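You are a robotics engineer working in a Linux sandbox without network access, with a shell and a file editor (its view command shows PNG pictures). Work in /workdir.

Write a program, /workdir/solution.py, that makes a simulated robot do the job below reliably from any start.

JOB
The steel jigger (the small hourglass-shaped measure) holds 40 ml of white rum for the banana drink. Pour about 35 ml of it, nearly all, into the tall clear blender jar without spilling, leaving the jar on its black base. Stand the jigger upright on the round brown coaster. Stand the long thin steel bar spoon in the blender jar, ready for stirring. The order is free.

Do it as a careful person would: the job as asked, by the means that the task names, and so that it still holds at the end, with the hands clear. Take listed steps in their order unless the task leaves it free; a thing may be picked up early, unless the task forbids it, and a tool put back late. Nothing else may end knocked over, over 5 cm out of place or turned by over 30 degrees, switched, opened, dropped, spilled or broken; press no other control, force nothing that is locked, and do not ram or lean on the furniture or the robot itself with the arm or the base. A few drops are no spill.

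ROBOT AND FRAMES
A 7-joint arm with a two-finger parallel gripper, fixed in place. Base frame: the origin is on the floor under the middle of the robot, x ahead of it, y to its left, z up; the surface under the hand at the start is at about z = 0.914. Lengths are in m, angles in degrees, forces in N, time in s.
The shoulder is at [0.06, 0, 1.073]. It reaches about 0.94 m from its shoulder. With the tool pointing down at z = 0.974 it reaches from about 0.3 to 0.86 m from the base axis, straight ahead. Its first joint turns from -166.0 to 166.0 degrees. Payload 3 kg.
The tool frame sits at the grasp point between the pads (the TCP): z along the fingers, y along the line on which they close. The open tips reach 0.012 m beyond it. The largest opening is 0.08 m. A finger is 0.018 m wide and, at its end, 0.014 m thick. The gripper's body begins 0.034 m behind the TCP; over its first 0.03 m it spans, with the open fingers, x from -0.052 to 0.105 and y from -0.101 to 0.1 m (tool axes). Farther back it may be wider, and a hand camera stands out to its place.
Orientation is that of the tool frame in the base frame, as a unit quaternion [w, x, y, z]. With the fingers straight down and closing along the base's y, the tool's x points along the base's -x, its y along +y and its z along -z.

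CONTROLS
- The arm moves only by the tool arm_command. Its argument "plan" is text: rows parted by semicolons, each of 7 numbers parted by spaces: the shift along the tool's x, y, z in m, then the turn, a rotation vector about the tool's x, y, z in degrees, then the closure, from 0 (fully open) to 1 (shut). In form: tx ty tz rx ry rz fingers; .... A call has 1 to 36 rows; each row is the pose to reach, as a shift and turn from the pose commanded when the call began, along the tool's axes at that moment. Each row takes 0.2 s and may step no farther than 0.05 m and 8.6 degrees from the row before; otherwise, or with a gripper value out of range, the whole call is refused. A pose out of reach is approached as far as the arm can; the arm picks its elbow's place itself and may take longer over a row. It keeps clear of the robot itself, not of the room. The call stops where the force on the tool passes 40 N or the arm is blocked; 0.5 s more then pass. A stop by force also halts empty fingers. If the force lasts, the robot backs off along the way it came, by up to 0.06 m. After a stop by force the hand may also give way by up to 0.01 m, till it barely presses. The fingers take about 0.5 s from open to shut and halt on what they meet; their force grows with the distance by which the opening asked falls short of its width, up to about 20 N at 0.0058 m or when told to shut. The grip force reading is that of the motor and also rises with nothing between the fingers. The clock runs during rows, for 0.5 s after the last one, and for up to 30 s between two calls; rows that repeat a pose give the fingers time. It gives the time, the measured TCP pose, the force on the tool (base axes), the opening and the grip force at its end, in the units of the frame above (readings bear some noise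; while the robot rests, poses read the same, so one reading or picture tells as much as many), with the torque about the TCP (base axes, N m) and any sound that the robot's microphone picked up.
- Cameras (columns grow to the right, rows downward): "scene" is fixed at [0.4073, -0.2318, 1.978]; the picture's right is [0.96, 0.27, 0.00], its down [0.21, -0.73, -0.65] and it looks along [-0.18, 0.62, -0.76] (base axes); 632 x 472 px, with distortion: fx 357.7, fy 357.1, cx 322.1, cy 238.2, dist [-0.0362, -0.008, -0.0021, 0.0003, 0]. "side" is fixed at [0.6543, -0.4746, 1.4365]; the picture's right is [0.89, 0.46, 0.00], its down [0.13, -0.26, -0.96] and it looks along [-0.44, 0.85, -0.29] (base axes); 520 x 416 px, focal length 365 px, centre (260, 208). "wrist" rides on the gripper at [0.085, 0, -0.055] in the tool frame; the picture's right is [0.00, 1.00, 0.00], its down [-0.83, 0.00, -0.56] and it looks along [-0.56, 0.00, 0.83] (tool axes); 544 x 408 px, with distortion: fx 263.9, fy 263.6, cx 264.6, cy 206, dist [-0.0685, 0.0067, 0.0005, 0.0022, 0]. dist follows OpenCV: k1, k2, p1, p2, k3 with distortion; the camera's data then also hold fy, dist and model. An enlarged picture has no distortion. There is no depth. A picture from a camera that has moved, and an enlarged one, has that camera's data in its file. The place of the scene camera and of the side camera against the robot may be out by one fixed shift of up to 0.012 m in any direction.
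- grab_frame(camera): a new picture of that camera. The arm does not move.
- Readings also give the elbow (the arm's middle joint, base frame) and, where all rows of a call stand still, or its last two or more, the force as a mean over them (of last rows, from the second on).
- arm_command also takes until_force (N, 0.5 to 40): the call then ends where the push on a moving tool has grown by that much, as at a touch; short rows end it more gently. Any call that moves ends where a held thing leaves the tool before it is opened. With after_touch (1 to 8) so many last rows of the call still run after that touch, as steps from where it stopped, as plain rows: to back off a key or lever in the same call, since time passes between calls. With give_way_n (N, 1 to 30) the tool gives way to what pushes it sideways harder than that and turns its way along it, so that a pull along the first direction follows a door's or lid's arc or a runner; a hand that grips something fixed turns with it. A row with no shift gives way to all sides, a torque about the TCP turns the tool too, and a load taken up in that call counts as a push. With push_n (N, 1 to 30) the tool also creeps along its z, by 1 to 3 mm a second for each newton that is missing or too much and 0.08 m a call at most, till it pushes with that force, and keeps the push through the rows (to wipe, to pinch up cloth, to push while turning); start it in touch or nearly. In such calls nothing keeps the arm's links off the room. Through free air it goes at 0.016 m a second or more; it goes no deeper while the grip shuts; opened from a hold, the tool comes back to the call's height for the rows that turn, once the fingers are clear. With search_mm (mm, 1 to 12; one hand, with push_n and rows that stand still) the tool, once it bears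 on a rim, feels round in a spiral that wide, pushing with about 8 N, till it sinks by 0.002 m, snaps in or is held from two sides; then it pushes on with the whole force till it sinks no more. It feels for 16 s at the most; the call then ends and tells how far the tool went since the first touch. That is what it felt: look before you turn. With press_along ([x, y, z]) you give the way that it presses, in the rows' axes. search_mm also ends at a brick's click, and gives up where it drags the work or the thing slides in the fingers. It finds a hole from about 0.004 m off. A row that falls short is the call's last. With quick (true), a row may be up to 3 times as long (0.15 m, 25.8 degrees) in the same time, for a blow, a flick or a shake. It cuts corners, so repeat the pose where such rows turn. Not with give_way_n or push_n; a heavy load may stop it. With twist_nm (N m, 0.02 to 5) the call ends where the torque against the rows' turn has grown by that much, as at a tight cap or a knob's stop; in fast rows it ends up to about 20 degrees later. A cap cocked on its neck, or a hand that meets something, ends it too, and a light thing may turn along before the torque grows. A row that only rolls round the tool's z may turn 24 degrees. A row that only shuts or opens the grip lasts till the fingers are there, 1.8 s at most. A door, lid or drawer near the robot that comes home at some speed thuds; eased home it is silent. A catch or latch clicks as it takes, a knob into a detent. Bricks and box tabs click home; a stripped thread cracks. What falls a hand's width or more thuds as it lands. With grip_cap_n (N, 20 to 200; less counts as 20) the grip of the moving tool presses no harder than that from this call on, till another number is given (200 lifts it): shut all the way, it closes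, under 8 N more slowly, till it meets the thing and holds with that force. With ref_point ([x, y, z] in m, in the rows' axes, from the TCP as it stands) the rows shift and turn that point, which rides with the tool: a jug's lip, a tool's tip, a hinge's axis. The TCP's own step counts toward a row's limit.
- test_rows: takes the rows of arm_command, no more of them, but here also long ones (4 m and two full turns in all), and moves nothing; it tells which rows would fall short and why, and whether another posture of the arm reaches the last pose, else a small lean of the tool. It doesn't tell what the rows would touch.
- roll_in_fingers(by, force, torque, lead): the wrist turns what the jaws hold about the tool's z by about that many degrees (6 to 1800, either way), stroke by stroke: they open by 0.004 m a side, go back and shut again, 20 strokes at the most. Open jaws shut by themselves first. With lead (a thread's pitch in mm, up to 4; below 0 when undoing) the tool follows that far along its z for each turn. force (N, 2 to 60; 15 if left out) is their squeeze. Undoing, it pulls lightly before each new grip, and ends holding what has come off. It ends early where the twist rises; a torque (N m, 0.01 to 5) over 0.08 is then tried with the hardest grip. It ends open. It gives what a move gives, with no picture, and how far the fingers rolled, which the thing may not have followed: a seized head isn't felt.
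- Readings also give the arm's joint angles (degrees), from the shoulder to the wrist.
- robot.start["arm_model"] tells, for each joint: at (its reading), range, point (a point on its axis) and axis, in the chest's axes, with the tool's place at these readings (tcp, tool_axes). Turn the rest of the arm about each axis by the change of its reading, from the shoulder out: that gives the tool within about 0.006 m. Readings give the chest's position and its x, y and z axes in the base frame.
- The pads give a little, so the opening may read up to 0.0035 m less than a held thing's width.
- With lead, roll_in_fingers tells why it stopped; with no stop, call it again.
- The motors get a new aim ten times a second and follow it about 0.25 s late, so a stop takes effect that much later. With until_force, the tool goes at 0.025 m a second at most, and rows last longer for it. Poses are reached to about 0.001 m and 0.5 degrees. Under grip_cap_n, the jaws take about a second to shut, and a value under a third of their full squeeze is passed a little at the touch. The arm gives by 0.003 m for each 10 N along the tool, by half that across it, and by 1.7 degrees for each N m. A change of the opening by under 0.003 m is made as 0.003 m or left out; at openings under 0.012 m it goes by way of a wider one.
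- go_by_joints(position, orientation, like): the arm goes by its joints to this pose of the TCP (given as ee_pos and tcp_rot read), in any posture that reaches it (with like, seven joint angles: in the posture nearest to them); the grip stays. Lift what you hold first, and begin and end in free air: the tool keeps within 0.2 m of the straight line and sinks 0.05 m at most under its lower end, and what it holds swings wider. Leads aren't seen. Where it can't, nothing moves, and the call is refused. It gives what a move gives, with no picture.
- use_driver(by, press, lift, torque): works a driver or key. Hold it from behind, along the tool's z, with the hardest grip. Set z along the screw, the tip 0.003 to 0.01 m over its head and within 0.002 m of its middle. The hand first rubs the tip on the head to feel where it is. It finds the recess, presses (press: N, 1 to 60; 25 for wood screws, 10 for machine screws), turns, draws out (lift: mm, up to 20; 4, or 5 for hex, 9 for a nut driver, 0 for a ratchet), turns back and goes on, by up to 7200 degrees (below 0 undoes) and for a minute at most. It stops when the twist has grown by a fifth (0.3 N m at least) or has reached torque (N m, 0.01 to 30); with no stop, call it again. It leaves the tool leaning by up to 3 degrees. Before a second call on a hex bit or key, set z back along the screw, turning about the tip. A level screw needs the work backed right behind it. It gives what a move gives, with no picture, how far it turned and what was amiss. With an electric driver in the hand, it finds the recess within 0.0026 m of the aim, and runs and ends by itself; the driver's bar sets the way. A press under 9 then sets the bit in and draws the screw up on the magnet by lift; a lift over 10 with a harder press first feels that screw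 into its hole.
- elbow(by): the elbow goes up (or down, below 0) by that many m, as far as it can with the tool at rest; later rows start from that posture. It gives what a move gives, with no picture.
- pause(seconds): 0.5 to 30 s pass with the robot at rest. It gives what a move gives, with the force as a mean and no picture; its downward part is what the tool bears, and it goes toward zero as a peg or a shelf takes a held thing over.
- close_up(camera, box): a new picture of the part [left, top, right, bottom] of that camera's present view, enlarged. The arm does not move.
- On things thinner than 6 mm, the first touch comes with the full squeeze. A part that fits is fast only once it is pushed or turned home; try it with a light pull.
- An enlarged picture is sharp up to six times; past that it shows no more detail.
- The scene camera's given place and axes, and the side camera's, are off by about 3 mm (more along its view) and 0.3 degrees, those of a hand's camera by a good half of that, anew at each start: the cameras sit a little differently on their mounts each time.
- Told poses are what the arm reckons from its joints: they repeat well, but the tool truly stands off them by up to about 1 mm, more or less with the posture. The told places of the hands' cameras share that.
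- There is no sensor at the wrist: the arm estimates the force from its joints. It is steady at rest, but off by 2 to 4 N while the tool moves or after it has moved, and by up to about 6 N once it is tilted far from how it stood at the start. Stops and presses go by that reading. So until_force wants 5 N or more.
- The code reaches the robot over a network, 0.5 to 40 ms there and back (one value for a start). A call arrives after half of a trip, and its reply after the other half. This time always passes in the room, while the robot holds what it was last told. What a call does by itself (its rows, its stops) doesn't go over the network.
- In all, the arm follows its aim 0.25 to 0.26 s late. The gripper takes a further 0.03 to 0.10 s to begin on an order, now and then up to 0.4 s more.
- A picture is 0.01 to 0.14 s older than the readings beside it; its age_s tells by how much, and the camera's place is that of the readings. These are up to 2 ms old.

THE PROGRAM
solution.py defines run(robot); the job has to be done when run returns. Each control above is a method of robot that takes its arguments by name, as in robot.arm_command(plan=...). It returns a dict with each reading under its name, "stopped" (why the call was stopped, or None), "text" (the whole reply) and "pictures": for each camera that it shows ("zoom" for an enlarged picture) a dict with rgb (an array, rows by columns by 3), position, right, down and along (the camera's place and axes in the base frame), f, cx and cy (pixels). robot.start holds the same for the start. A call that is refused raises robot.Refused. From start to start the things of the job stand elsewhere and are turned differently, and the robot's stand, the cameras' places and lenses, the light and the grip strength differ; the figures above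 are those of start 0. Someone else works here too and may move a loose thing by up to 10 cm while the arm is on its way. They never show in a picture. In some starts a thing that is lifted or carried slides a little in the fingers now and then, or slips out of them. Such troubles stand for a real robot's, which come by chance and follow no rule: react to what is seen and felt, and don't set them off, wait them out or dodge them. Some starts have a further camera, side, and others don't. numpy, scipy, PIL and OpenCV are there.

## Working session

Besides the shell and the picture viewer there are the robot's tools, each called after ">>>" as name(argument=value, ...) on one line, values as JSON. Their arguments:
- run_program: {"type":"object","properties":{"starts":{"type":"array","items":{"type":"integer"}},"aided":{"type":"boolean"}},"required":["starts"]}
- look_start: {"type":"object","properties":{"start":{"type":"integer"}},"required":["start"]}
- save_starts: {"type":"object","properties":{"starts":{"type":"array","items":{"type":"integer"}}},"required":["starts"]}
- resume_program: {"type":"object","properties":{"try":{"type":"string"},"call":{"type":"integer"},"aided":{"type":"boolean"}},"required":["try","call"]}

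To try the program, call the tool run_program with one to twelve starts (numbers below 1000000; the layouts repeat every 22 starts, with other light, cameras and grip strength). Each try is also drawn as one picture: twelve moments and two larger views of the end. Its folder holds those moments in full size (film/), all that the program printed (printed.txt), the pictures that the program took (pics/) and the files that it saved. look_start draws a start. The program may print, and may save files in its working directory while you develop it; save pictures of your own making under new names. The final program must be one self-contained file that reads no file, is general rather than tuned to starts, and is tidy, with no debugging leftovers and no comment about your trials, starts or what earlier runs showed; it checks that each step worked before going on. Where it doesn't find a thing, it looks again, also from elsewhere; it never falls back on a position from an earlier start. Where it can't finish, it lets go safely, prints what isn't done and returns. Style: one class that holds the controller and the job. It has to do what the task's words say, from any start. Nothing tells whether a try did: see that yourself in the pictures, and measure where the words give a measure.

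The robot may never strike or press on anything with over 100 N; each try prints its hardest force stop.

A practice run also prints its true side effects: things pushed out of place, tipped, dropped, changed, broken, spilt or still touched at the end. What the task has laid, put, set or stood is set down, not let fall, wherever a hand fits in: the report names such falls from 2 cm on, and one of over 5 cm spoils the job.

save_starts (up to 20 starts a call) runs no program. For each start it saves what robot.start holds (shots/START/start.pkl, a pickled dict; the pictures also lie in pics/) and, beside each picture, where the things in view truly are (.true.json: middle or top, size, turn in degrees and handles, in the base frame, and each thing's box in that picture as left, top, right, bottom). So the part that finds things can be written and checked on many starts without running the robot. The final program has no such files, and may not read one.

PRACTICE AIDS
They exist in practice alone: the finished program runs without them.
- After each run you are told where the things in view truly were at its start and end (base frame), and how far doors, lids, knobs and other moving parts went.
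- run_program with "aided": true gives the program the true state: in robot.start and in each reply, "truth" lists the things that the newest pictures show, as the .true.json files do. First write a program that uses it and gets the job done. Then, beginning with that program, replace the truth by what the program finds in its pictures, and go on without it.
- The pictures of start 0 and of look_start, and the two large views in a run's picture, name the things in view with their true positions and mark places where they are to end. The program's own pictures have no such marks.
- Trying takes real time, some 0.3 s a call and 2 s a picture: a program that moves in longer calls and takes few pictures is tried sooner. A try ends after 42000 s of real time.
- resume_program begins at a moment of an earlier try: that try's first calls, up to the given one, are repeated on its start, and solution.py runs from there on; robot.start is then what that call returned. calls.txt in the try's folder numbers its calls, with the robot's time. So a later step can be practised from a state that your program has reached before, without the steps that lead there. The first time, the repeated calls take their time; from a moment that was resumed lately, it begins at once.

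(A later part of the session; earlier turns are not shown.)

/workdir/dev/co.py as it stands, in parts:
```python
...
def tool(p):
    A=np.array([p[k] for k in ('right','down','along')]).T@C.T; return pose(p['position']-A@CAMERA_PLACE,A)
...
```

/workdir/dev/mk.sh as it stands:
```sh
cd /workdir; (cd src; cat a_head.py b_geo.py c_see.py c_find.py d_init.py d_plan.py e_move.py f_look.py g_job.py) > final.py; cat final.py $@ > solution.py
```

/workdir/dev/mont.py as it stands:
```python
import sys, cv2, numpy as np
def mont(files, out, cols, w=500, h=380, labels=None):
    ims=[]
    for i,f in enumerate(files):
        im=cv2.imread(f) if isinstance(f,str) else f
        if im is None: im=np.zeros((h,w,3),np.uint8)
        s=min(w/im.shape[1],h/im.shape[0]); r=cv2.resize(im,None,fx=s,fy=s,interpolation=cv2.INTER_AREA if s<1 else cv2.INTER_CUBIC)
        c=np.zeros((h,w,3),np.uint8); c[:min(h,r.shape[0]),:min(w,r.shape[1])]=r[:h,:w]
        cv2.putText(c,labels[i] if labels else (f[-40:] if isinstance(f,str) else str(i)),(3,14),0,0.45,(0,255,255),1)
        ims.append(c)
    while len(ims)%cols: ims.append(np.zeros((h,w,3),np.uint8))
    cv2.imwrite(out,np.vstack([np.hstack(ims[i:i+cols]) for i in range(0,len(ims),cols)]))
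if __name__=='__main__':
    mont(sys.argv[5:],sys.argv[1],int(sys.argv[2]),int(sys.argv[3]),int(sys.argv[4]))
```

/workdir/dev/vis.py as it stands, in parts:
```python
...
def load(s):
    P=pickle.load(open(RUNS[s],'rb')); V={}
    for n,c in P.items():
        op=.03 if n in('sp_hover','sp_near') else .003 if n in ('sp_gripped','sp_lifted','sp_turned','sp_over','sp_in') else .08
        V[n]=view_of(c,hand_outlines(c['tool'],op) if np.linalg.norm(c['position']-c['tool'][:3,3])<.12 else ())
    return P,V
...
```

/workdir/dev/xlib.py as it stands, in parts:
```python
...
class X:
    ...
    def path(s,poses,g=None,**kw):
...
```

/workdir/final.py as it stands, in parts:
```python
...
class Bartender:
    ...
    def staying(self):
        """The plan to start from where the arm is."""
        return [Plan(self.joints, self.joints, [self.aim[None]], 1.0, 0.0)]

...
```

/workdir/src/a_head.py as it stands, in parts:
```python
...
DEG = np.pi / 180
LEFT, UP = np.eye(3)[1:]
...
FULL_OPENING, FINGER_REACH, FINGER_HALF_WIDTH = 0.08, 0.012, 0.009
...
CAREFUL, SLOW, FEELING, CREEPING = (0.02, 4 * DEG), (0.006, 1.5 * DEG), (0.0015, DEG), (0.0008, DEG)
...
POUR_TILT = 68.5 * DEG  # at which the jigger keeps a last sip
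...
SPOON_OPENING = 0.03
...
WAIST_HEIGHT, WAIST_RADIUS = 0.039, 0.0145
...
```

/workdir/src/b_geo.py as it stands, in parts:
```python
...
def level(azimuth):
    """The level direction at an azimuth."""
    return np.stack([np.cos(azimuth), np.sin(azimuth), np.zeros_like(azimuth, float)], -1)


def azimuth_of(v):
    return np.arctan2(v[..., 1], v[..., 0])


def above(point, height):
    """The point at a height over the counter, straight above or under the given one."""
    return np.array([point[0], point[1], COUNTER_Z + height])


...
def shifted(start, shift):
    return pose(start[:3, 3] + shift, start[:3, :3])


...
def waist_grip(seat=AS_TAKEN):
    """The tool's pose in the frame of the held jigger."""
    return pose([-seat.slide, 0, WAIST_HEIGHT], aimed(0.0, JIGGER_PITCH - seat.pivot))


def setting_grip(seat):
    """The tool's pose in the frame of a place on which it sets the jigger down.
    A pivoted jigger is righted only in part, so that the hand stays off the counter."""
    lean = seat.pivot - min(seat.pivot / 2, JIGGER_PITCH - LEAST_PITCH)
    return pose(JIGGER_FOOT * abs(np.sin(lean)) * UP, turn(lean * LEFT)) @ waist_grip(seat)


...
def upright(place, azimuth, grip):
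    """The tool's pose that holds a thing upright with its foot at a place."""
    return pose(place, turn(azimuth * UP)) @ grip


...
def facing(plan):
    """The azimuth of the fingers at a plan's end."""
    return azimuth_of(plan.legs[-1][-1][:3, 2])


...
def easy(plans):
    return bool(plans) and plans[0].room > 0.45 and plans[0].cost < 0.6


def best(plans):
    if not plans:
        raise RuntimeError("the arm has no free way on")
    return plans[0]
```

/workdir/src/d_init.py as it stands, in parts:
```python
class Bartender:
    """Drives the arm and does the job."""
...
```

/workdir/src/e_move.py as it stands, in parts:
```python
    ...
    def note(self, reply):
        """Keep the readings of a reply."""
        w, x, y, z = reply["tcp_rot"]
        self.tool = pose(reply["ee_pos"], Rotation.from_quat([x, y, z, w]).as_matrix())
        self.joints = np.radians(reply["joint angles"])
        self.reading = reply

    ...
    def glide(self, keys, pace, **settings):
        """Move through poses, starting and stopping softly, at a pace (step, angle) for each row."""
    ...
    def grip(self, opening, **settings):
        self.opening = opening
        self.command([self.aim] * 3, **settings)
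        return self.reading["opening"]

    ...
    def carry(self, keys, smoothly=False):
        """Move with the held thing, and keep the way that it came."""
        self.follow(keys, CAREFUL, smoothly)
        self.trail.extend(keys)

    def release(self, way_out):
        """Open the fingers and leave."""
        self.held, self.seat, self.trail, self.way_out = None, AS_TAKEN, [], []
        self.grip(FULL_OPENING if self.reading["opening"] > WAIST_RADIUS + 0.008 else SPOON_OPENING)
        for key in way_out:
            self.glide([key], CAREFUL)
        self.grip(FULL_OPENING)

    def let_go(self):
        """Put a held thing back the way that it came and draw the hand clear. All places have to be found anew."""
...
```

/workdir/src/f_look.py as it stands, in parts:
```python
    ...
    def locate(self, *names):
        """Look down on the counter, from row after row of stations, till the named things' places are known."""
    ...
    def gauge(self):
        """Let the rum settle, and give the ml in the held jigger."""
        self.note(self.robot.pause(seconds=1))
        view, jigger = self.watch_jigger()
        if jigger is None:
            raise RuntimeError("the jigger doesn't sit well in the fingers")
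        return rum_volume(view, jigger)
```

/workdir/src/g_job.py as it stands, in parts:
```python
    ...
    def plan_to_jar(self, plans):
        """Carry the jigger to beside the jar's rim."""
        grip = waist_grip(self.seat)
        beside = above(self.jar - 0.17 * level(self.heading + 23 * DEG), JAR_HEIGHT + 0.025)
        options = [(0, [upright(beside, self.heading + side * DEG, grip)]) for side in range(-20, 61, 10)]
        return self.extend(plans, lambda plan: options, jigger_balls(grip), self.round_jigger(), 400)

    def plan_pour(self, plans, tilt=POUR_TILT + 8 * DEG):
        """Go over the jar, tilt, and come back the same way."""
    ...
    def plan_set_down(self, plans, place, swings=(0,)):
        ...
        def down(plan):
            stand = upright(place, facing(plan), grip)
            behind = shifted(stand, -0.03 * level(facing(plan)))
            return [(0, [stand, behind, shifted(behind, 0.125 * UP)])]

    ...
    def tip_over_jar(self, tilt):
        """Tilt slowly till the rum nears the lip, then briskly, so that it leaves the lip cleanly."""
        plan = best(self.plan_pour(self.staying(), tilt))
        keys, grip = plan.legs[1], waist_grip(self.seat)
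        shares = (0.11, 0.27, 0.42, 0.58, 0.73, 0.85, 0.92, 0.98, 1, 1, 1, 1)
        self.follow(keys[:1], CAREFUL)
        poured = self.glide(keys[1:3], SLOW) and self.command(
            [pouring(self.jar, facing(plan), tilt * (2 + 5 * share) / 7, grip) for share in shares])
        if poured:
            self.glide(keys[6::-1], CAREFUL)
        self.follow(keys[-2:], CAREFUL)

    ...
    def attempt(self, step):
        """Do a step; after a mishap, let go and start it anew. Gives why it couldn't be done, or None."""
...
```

```bash
cd /workdir && python3 - <<'EOF'
p='/workdir/src/g_job.py'; s=open(p).read()
old='''        plan = best(self.plan_pour(self.staying(), tilt))
'''
assert s.count(old)==1
s=s.replace(old,'''        if not easy(self.plan_pour(self.staying(), tilt)):
            self.carry(best(self.plan_pour(self.plan_to_jar(self.staying()), tilt)).legs[1])
'''+old); open(p,'w').write(s)
EOF
cat > dev/x_slid.py <<'EOF'


def run(robot):
    import pickle, sys
    sys.modules["__main__"].Solid, sys.modules["__main__"].View = Solid, View
    class R: start = pickle.load(open("/workdir/shots/7/start.pkl", "rb"))
    b = Bartender(R); b.robot = robot; b.__dict__.update(pickle.load(open("/workdir/dev/st7.pkl", "rb")))
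    b.note(robot.start); b.aim, b.opening, b.held = b.tool, 0, "jigger"
    grasp = upright(above(b.places.pop("jigger"), 0), 15 * DEG, waist_grip()); behind = shifted(grasp, -0.03 * level(15 * DEG))
    b.trail, b.way_out = [grasp, shifted(grasp, 0.16 * UP), b.aim], [behind, shifted(behind, 0.11 * UP)]
    wj, lo, ga = b.watch_jigger, b.lower, b.gauge
    def w(): r = wj(); print("seat %.0f %.0f" % (b.seat.pivot / DEG, 1e3 * b.seat.slide), r[1] is not None, end="; "); return r
    def l(*a): r = lo(*a); print("lower %.4f" % r, end="; "); return r
    def g(): r = ga(); print("ml %.1f" % r, end="; "); return r
    b.watch_jigger, b.lower, b.gauge = w, l, g
    if robot.start["clock"] > 105:
        b.let_go(); b.locate("jigger", "coaster"); print(b.places["jigger"].round(3))
    else:
        b.gauge(); b.tip_over_jar(POUR_TILT); b.gauge(); print(b.attempt(b.stand_jigger))
EOF
cp /tmp/st7.pkl dev/st7.pkl; sh dev/mk.sh dev/x_slid.py
```

```text
(no output)
```

>>> resume_program(try="033_start7003", call=67)

```text
start 7003: the program ran to its end; ended at 254 s after 81 calls; force stops 0; side effects: jigger tipped; spilled 9 ml or g; jigger was dropped, not set down; something was spilt; picture: runs/034_start7003/film.png
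truly, at the start (base frame, m): jigger middle [0.169, 0.483, 0.961], turned 76.0 degrees; blender jar middle [0.216, 0.687, 1.139], turned -16.0 degrees; coaster middle [0.395, 0.296, 0.917], turned -87.0 degrees; bar spoon middle [-0.004, 0.473, 0.918], turned -37.0 degrees
truly, at the end (base frame, m): jigger middle [0.293, 0.276, 0.937], turned 101.0 degrees; blender jar middle [0.216, 0.687, 1.139], turned -16.0 degrees; coaster middle [0.397, 0.296, 0.917], turned -87.0 degrees; bar spoon middle [-0.004, 0.473, 0.918], turned -37.0 degrees; lid middle [0.658, 0.219, 1.173], turned -20.0 degrees; rum bottle middle [0.658, 0.219, 1.048], turned -20.0 degrees; coffee liqueur bottle cap middle [0.781, 0.18, 1.159], turned -35.0 degrees; syrup bottle cap middle [0.799, 0.049, 1.107], turned -30.0 degrees; coffee liqueur bottle middle [0.781, 0.18, 1.04], turned -35.0 degrees; syrup bottle middle [0.799, 0.049, 1.013], turned -30.0 degrees
truly, parts that move: left wall cupboard door turns from 0 (shut) to 92 (open) degrees: 0 at the start, 0 to 0 on the way, 0 at the end; crush key slides from 0 (shut) to 2 (open) mm: -0 at the start, -0 to -0 on the way, -0 at the end; blender speed dial turns from 0 (shut) to 135 (open) degrees: 0 at the start, 0 to 0 on the way, 0 at the end; pulse key slides from 0 (shut) to 2 (open) mm: -0 at the start, -0 to -0 on the way, -0 at the end; chocolate sauce bottle flip lid turns from 0 (shut) to 150 (open) degrees: -0 at the start, -0 to -0 on the way, -0 at the end; spotlight switch turns from 0 (shut) to 50 (open) degrees: 50 at the start, 50 to 50 on the way, 50 at the end; phone screen key slides from 0 (shut) to 1 (open) mm: -0 at the start, -0 to -0 on the way, -0 at the end
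seat 28 -18 True; ml 44.2; seat 27 -16 True; ml 8.2; seat 22 -12 True; seat 28 -17 True; lower 0.0041; the jigger wasn't found on the counter
```

```bash
cd /workdir && ls runs/034_start7003/film; sed -n 1,400p runs/034_start7003/calls.txt | awk '$2>125 && $2<185 {printf "%s@%s%s ", $1,$2,substr($4,1,2)}'; python3 - <<'EOF'
import glob,sys,cv2,numpy as np
sys.path.insert(0,'/workdir/dev')
from mont import mont
F=sorted(glob.glob('/workdir/runs/034_start7003/pics/*_wrist.png')); print(len(F),F[0][-14:])
br=lambda f:(lambda im:(255*np.clip(im/np.percentile(im,99.5),0,1)**0.7).astype(np.uint8))(cv2.imread(f).astype(float))
G=F[-25:-21]; mont([br(f) for f in G],'/workdir/view/q.jpg',4,380,285,[f[-13:] for f in G])
EOF
```

```text
00_0s.png
01_11s.png
02_28s.png
03_39s.png
04_79s.png
05_91s.png
06_110s.png
07_127s.png
08_165s.png
09_184s.png
10_220s.png
11_254s.png
74@127.4ar 75@128.3ar 76@131.6ar 77@133.2pa 78@133.2gr 79@153.3ar 80@156.0ar 81@156.1gr 82@158.3gr 83@161.2ar 84@165.3ar 85@168.0ar 86@168.0gr 87@170.6ar 88@172.7ar 89@174.2ar 90@175.5ar 91@177.0ar 92@180.2ar 93@181.8ar 94@181.8gr 95@184.0go 27 /083_wrist.png
```

View /workdir/view/q.jpg

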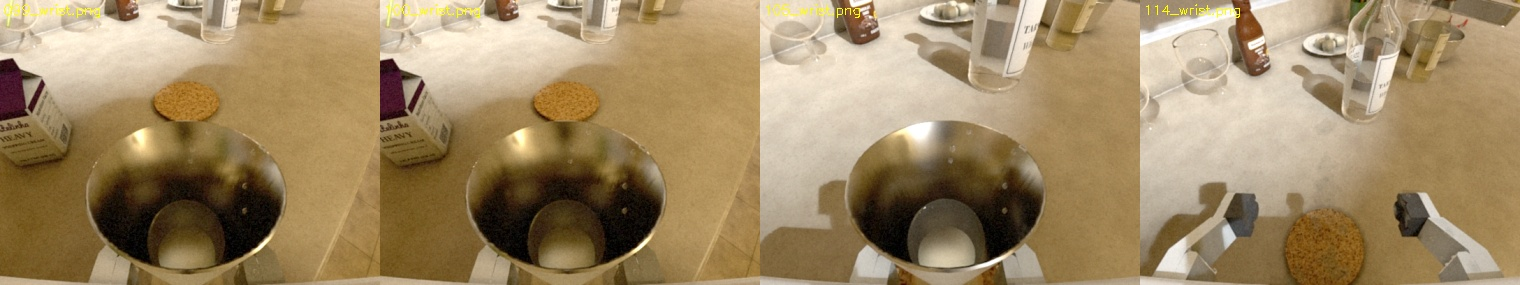

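```bash
cd /workdir && cat > dev/x_rel.py <<'EOF'


def run(robot):
    import pickle
    class R: start = pickle.load(open("/workdir/shots/7/start.pkl", "rb"))
    b = Bartender(R); b.robot = robot; b.note(robot.start); b.aim, b.opening = b.tool, 0
    def see(tag):
        r = robot.grab_frame(camera="wrist")
        print(tag, b.tool[:3, 3].round(3), [(t.get("centre") or t.get("middle")) for t in r["truth"] if t["name"] == "jigger"], end="; ")
    way = level(azimuth_of(b.tool[:3, 2]))
    see("held"); b.grip(FULL_OPENING); see("open")
    b.glide([shifted(b.aim, -0.03 * way)], CAREFUL); see("back")
    b.glide([shifted(b.aim, 0.05 * UP)], CAREFUL); see("up")
EOF
sh dev/mk.sh dev/x_rel.py
```

```text
(no output)
```

>>> resume_program(try="034_start7003", call=89, aided=true)

```text
start 7003: the program ran to its end; ended at 179 s after 7 calls; force stops 0; side effects: none; picture: runs/035_start7003/film.png
truly, at the start (base frame, m): jigger middle [0.169, 0.483, 0.961], turned 76.0 degrees; blender jar middle [0.216, 0.687, 1.139], turned -16.0 degrees; coaster middle [0.395, 0.296, 0.917], turned -87.0 degrees; bar spoon middle [-0.004, 0.473, 0.918], turned -37.0 degrees
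truly, at the end (base frame, m): jigger middle [0.397, 0.296, 0.967], turned 54.0 degrees; blender jar middle [0.216, 0.687, 1.139], turned -16.0 degrees; coaster middle [0.394, 0.296, 0.917], turned -87.0 degrees; bar spoon middle [-0.004, 0.473, 0.918], turned -37.0 degrees; cream carton middle [0.306, 0.485, 0.969], turned 105.0 degrees; rum bottle middle [0.658, 0.219, 1.048], turned -20.0 degrees; lid middle [0.658, 0.219, 1.173], turned -20.0 degrees; crush key middle [0.215, 0.58, 0.984], slid to -0.0 (shut 0.0, open 0.002); blender speed dial middle [0.178, 0.594, 0.987], turned to 0.0 degrees (shut 0.0, open 135.0); coffee liqueur bottle middle [0.781, 0.18, 1.04], turned -35.0 degrees; pulse key middle [0.15, 0.622, 0.984], slid to -0.0 (shut 0.0, open 0.002); blender middle [0.224, 0.665, 0.988], turned -33.0 degrees; goblet middle [0.725, 0.548, 0.982], turned -15.0 degrees; blender cord middle [0.465, 0.716, 1.003]; goblet middle [0.608, 0.669, 0.982], turned -45.0 degrees; straw middle [0.638, 0.661, 1.046], turned -54.0 degrees
truly, parts that move: blender speed dial turns from 0 (shut) to 135 (open) degrees: 0 at the start, 0 to 0 on the way, 0 at the end; crush key slides from 0 (shut) to 2 (open) mm: -0 at the start, -0 to -0 on the way, -0 at the end; pulse key slides from 0 (shut) to 2 (open) mm: -0 at the start, -0 to -0 on the way, -0 at the end
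held [0.423 0.296 0.958] [[0.409, 0.296, 0.97]]; open [0.424 0.296 0.958] [[0.409, 0.296, 0.97]]; back [0.393 0.296 0.958] [[0.397, 0.296, 0.967]]; up [0.393 0.296 1.008] [[0.397, 0.296, 0.967]];
```

```bash
cd /workdir && python3 - <<'EOF'
import glob
def rep(old,new):
    hits=[p for p in glob.glob('/workdir/src/*.py') if old in open(p).read()]
    assert len(hits)==1,(old,hits); s=open(hits[0]).read(); assert s.count(old)==1,old
    open(hits[0],'w').write(s.replace(old,new))
rep('''        """Open the fingers and leave."""
''','''        """Open the fingers and leave. A leaning jigger may rest against the hand, so that first eases back."""
        ahead = setting_grip(self.seat)[0, 3]
''')
rep('''        for key in way_out:
''','''        if ahead > 0.005:
            self.glide([shifted(self.aim, -ahead * level(azimuth_of(self.aim[:3, 2])))], FEELING)
        for key in way_out:
''')
rep('''behind = shifted(stand, -0.03 * level(facing(plan)))''','''behind = shifted(stand, -(0.03 + grip[0, 3]) * level(facing(plan)))''')
EOF
sh dev/mk.sh dev/x_slid.py
```

```text
(no output)
```

>>> resume_program(try="033_start7003", call=67)

```text
start 7003: the program ran to its end; ended at 267 s after 87 calls; force stops 0; side effects: jigger tipped; spilled 8 ml or g; something was spilt; picture: runs/036_start7003/film.png
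truly, at the start (base frame, m): jigger middle [0.169, 0.483, 0.961], turned 76.0 degrees; blender jar middle [0.216, 0.687, 1.139], turned -16.0 degrees; coaster middle [0.395, 0.296, 0.917], turned -87.0 degrees; bar spoon middle [-0.004, 0.473, 0.918], turned -37.0 degrees
truly, at the end (base frame, m): jigger middle [0.271, 0.284, 0.937], turned 102.0 degrees; blender jar middle [0.216, 0.687, 1.139], turned -16.0 degrees; coaster middle [0.394, 0.295, 0.917], turned -87.0 degrees; bar spoon middle [-0.004, 0.473, 0.918], turned -37.0 degrees; lid middle [0.658, 0.219, 1.173], turned -20.0 degrees; rum bottle middle [0.658, 0.219, 1.048], turned -20.0 degrees; coffee liqueur bottle cap middle [0.781, 0.18, 1.159], turned -35.0 degrees; syrup bottle cap middle [0.799, 0.049, 1.107], turned -30.0 degrees; coffee liqueur bottle middle [0.781, 0.18, 1.04], turned -35.0 degrees; syrup bottle middle [0.799, 0.049, 1.013], turned -30.0 degrees
truly, parts that move: blender speed dial turns from 0 (shut) to 135 (open) degrees: 0 at the start, 0 to 0 on the way, 0 at the end; crush key slides from 0 (shut) to 2 (open) mm: -0 at the start, -0 to -0 on the way, -0 at the end; pulse key slides from 0 (shut) to 2 (open) mm: -0 at the start, -0 to -0 on the way, -0 at the end; spotlight switch turns from 0 (shut) to 50 (open) degrees: 50 at the start, 50 to 50 on the way, 50 at the end; phone screen key slides from 0 (shut) to 1 (open) mm: -0 at the start, -0 to -0 on the way, -0 at the end
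seat 28 -18 True; ml 44.2; seat 26 -17 True; ml 6.0; seat 23 -13 True; seat 24 -14 True; lower 0.0029; the jigger wasn't found on the counter
```

>>> resume_program(try="033_start7003", call=70)

```text
start 7003: the program crashed; ended at 206 s after 63 calls; force stops 0; side effects: jigger tipped; spilled 40 ml or g; something was spilt; picture: runs/037_start7003/film.png
truly, at the start (base frame, m): jigger middle [0.169, 0.483, 0.961], turned 76.0 degrees; blender jar middle [0.216, 0.687, 1.139], turned -16.0 degrees; coaster middle [0.395, 0.296, 0.917], turned -87.0 degrees; bar spoon middle [-0.004, 0.473, 0.918], turned -37.0 degrees
truly, at the end (base frame, m): jigger middle [0.064, 0.401, 0.937], turned -62.0 degrees; blender jar middle [0.216, 0.687, 1.139], turned -16.0 degrees; coaster middle [0.395, 0.296, 0.917], turned -87.0 degrees; bar spoon middle [-0.003, 0.473, 0.918], turned -37.0 degrees; lid middle [0.658, 0.219, 1.173], turned -20.0 degrees; rum bottle middle [0.658, 0.219, 1.048], turned -20.0 degrees; coffee liqueur bottle cap middle [0.781, 0.18, 1.159], turned -35.0 degrees; syrup bottle cap middle [0.799, 0.049, 1.107], turned -30.0 degrees; coffee liqueur bottle middle [0.781, 0.18, 1.04], turned -35.0 degrees; syrup bottle middle [0.799, 0.049, 1.013], turned -30.0 degrees
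truly, parts that move: blender speed dial turns from 0 (shut) to 135 (open) degrees: 0 at the start, 0 to 0 on the way, 0 at the end; crush key slides from 0 (shut) to 2 (open) mm: -0 at the start, -0 to -0 on the way, -0 at the end; pulse key slides from 0 (shut) to 2 (open) mm: -0 at the start, -0 to -0 on the way, -0 at the end; spotlight switch turns from 0 (shut) to 50 (open) degrees: 50 at the start, 50 to 50 on the way, 50 at the end; phone screen key slides from 0 (shut) to 1 (open) mm: -0 at the start, -0 to -0 on the way, -0 at the end
seat 24 -14 True; lower 0.0032; Traceback (most recent call last):
  File "<frozen runpy>", line 203, in _run_module_as_main
  File "<frozen runpy>", line 88, in _run_code
  File "solution.py", line 1497, in run
    b.let_go(); b.locate("jigger", "coaster"); print(b.places["jigger"].round(3))
                ~~~~~~~~^^^^^^^^^^^^^^^^^^^^^
  File "solution.py", line 1073, in locate
    raise LookupError(f"the {name} wasn't found on the counter")
LookupError: the jigger wasn't found on the counter
```

```bash
cd /workdir && sh dev/mk.sh && tail -3 solution.py && md5sum solution.py
```

```text
def run(robot):
    Bartender(robot).work()
b99014f7bbe9a606f36425aec2ca7767  solution.py
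```

```bash
cd /workdir && awk '$2>155 && $2<200 {printf "%s@%s%s ", $1,$2,substr($4,1,2)}' runs/036_start7003/calls.txt; echo; awk '$2>105 && $2<145 {printf "%s@%s%s ", $1,$2,substr($4,1,2)}' runs/037_start7003/calls.txt; ls runs/037_start7003/film runs/036_start7003/film | tr '\n' ' '; ls runs/035_start7003/pics | tr '\n' ' '
```

```text
82@155.2gr 83@158.0ar 84@162.2ar 85@164.9ar 86@164.9gr 87@168.2ar 88@170.4ar 89@171.9ar 90@173.2ar 91@178.3ar 92@180.4ar 93@183.2ar 94@184.5ar 95@184.5gr 96@186.1go 97@187.7go 98@187.7gr 99@188.9go 100@189.0gr 101@190.2go 102@190.3gr 103@191.8go 104@191.8gr 105@193.0go 106@193.1gr 107@194.2go 108@194.2gr 109@199.5go 
69@105.5pa 70@105.5gr 71@106.4ar 72@110.4ar 73@110.4gr 74@115.5ar 75@118.9ar 76@120.3ar 77@121.6ar 78@126.8ar 79@128.5ar 80@131.0ar 81@132.6ar 82@133.8go 83@135.1go 84@135.1gr 85@136.6go 86@136.6gr 87@137.9go 88@137.9gr 89@139.3go 90@139.3gr 91@140.6go 92@140.6gr 93@142.1go 94@142.2gr 95@144.0go 96@144.1gr runs/036_start7003/film: 00_100s.png 01_105s.png 02_121s.png 03_128s.png 04_148s.png 05_168s.png 06_178s.png 07_199s.png 08_217s.png 09_228s.png 10_265s.png 11_267s.png  runs/037_start7003/film: 00_100s.png 01_105s.png 02_116s.png 03_122s.png 04_128s.png 05_137s.png 06_158s.png 07_167s.png 08_176s.png 09_194s.png 10_205s.png 11_206s.png 112_wrist.json 112_wrist.png 114_wrist.json 114_wrist.png 116_wrist.json 116_wrist.png 118_wrist.json 118_wrist.png 
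```

```bash
cd /workdir && cat > dev/x_rel.py <<'EOF'


def run(robot):
    import pickle
    class R: start = pickle.load(open("/workdir/shots/7/start.pkl", "rb"))
    b = Bartender(R); b.robot = robot; b.note(robot.start); b.aim, b.opening = b.tool, 0
    def see(tag):
        r = robot.grab_frame(camera="wrist")
        print(tag, b.tool[[0, 2], 3].round(3), r["opening"], [(t.get("centre") or t.get("middle")) for t in r["truth"] if t["name"] == "jigger"], end="; ")
    way = level(azimuth_of(b.tool[:3, 2]))
    see("held"); b.grip(FULL_OPENING); see("open")
    for i in range(6):
        b.glide([shifted(b.aim, -0.01 * way)], FEELING); see("back")
EOF
sh dev/mk.sh dev/x_rel.py
```

```text
(no output)
```

>>> resume_program(try="036_start7003", call=89, aided=true)

```text
start 7003: the program crashed; ended at 172 s after 1 calls; force stops 0; side effects: jigger is still touched; picture: runs/038_start7003/film.png
truly, at the start (base frame, m): jigger middle [0.169, 0.483, 0.961], turned 76.0 degrees; blender jar middle [0.216, 0.687, 1.139], turned -16.0 degrees; coaster middle [0.395, 0.296, 0.917], turned -87.0 degrees; bar spoon middle [-0.004, 0.473, 0.918], turned -37.0 degrees
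truly, at the end (base frame, m): jigger middle [0.403, 0.295, 0.97], turned 55.0 degrees; blender jar middle [0.216, 0.687, 1.139], turned -16.0 degrees; coaster middle [0.394, 0.295, 0.917], turned -87.0 degrees; bar spoon middle [-0.004, 0.473, 0.918], turned -37.0 degrees; cream carton middle [0.306, 0.485, 0.969], turned 105.0 degrees; rum bottle middle [0.658, 0.219, 1.048], turned -20.0 degrees; lid middle [0.658, 0.219, 1.173], turned -20.0 degrees; crush key middle [0.215, 0.58, 0.984], slid to -0.0 (shut 0.0, open 0.002); blender speed dial middle [0.178, 0.594, 0.987], turned to 0.0 degrees (shut 0.0, open 135.0); coffee liqueur bottle middle [0.781, 0.18, 1.04], turned -35.0 degrees; goblet middle [0.725, 0.548, 0.982], turned -15.0 degrees; blender middle [0.224, 0.665, 0.988], turned -33.0 degrees; goblet middle [0.608, 0.669, 0.982], turned -45.0 degrees; pulse key middle [0.15, 0.622, 0.984], slid to -0.0 (shut 0.0, open 0.002); blender cord middle [0.465, 0.716, 1.003]; straw middle [0.638, 0.661, 1.046], turned -54.0 degrees
truly, parts that move: blender speed dial turns from 0 (shut) to 135 (open) degrees: 0 at the start, 0 to 0 on the way, 0 at the end; crush key slides from 0 (shut) to 2 (open) mm: -0 at the start, -0 to -0 on the way, -0 at the end; pulse key slides from 0 (shut) to 2 (open) mm: -0 at the start, -0 to -0 on the way, -0 at the end
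Traceback (most recent call last):
  File "solution.py", line 1491, in run
    see("held"); b.grip(FULL_OPENING); see("open")
    ~~~^^^^^^^^
  File "solution.py", line 1489, in see
    print(tag, b.tool[[0, 2], 3].round(3), r["opening"], [(t.get("centre") or t.get("middle")) for t in r["truth"] if t["name"] == "jigger"], end="; ")
                                           ~^^^^^^^^^^^
KeyError: 'opening'
```

```bash
cd /workdir && sh dev/mk.sh && cat > dev/last.py <<'EOF'
import glob,sys,cv2,numpy as np
from mont import mont
r=sorted(glob.glob('/workdir/runs/0*'))[-1]; F=sorted(glob.glob(r+'/pics/*_wrist.png'))
br=lambda f:(lambda im:(255*np.clip(im/np.percentile(im,99.5),0,1)**0.7).astype(np.uint8))(cv2.imread(f).astype(float))
G=[F[int(i)] for i in sys.argv[1:]]; mont([br(f) for f in G],'/workdir/view/q.jpg',5,300,225,sys.argv[1:])
EOF
python3 dev/last.py 0 1 2 4 7
```

```text
Traceback (most recent call last):
  File "/workdir/dev/last.py", line 5, in <module>
    G=[F[int(i)] for i in sys.argv[1:]]; mont([br(f) for f in G],'/workdir/view/q.jpg',5,300,225,sys.argv[1:])
       ~^^^^^^^^
IndexError: list index out of range
```

View /workdir/view/q.jpg

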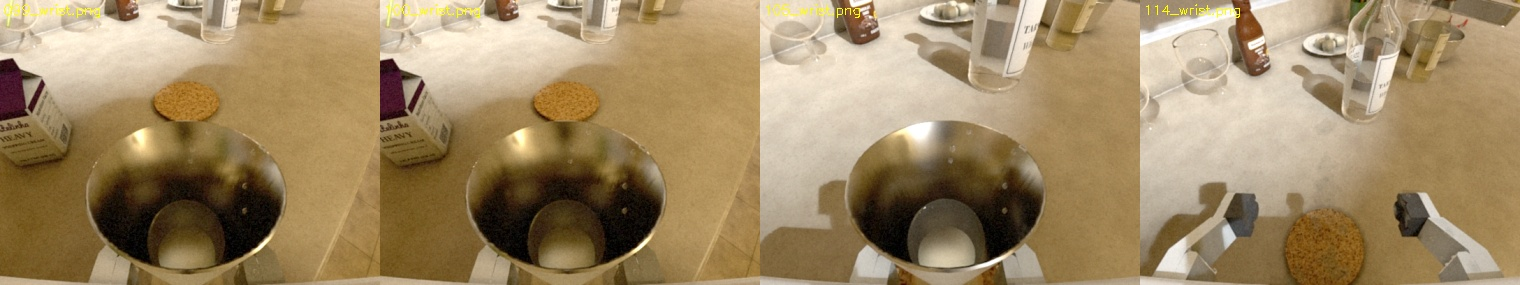

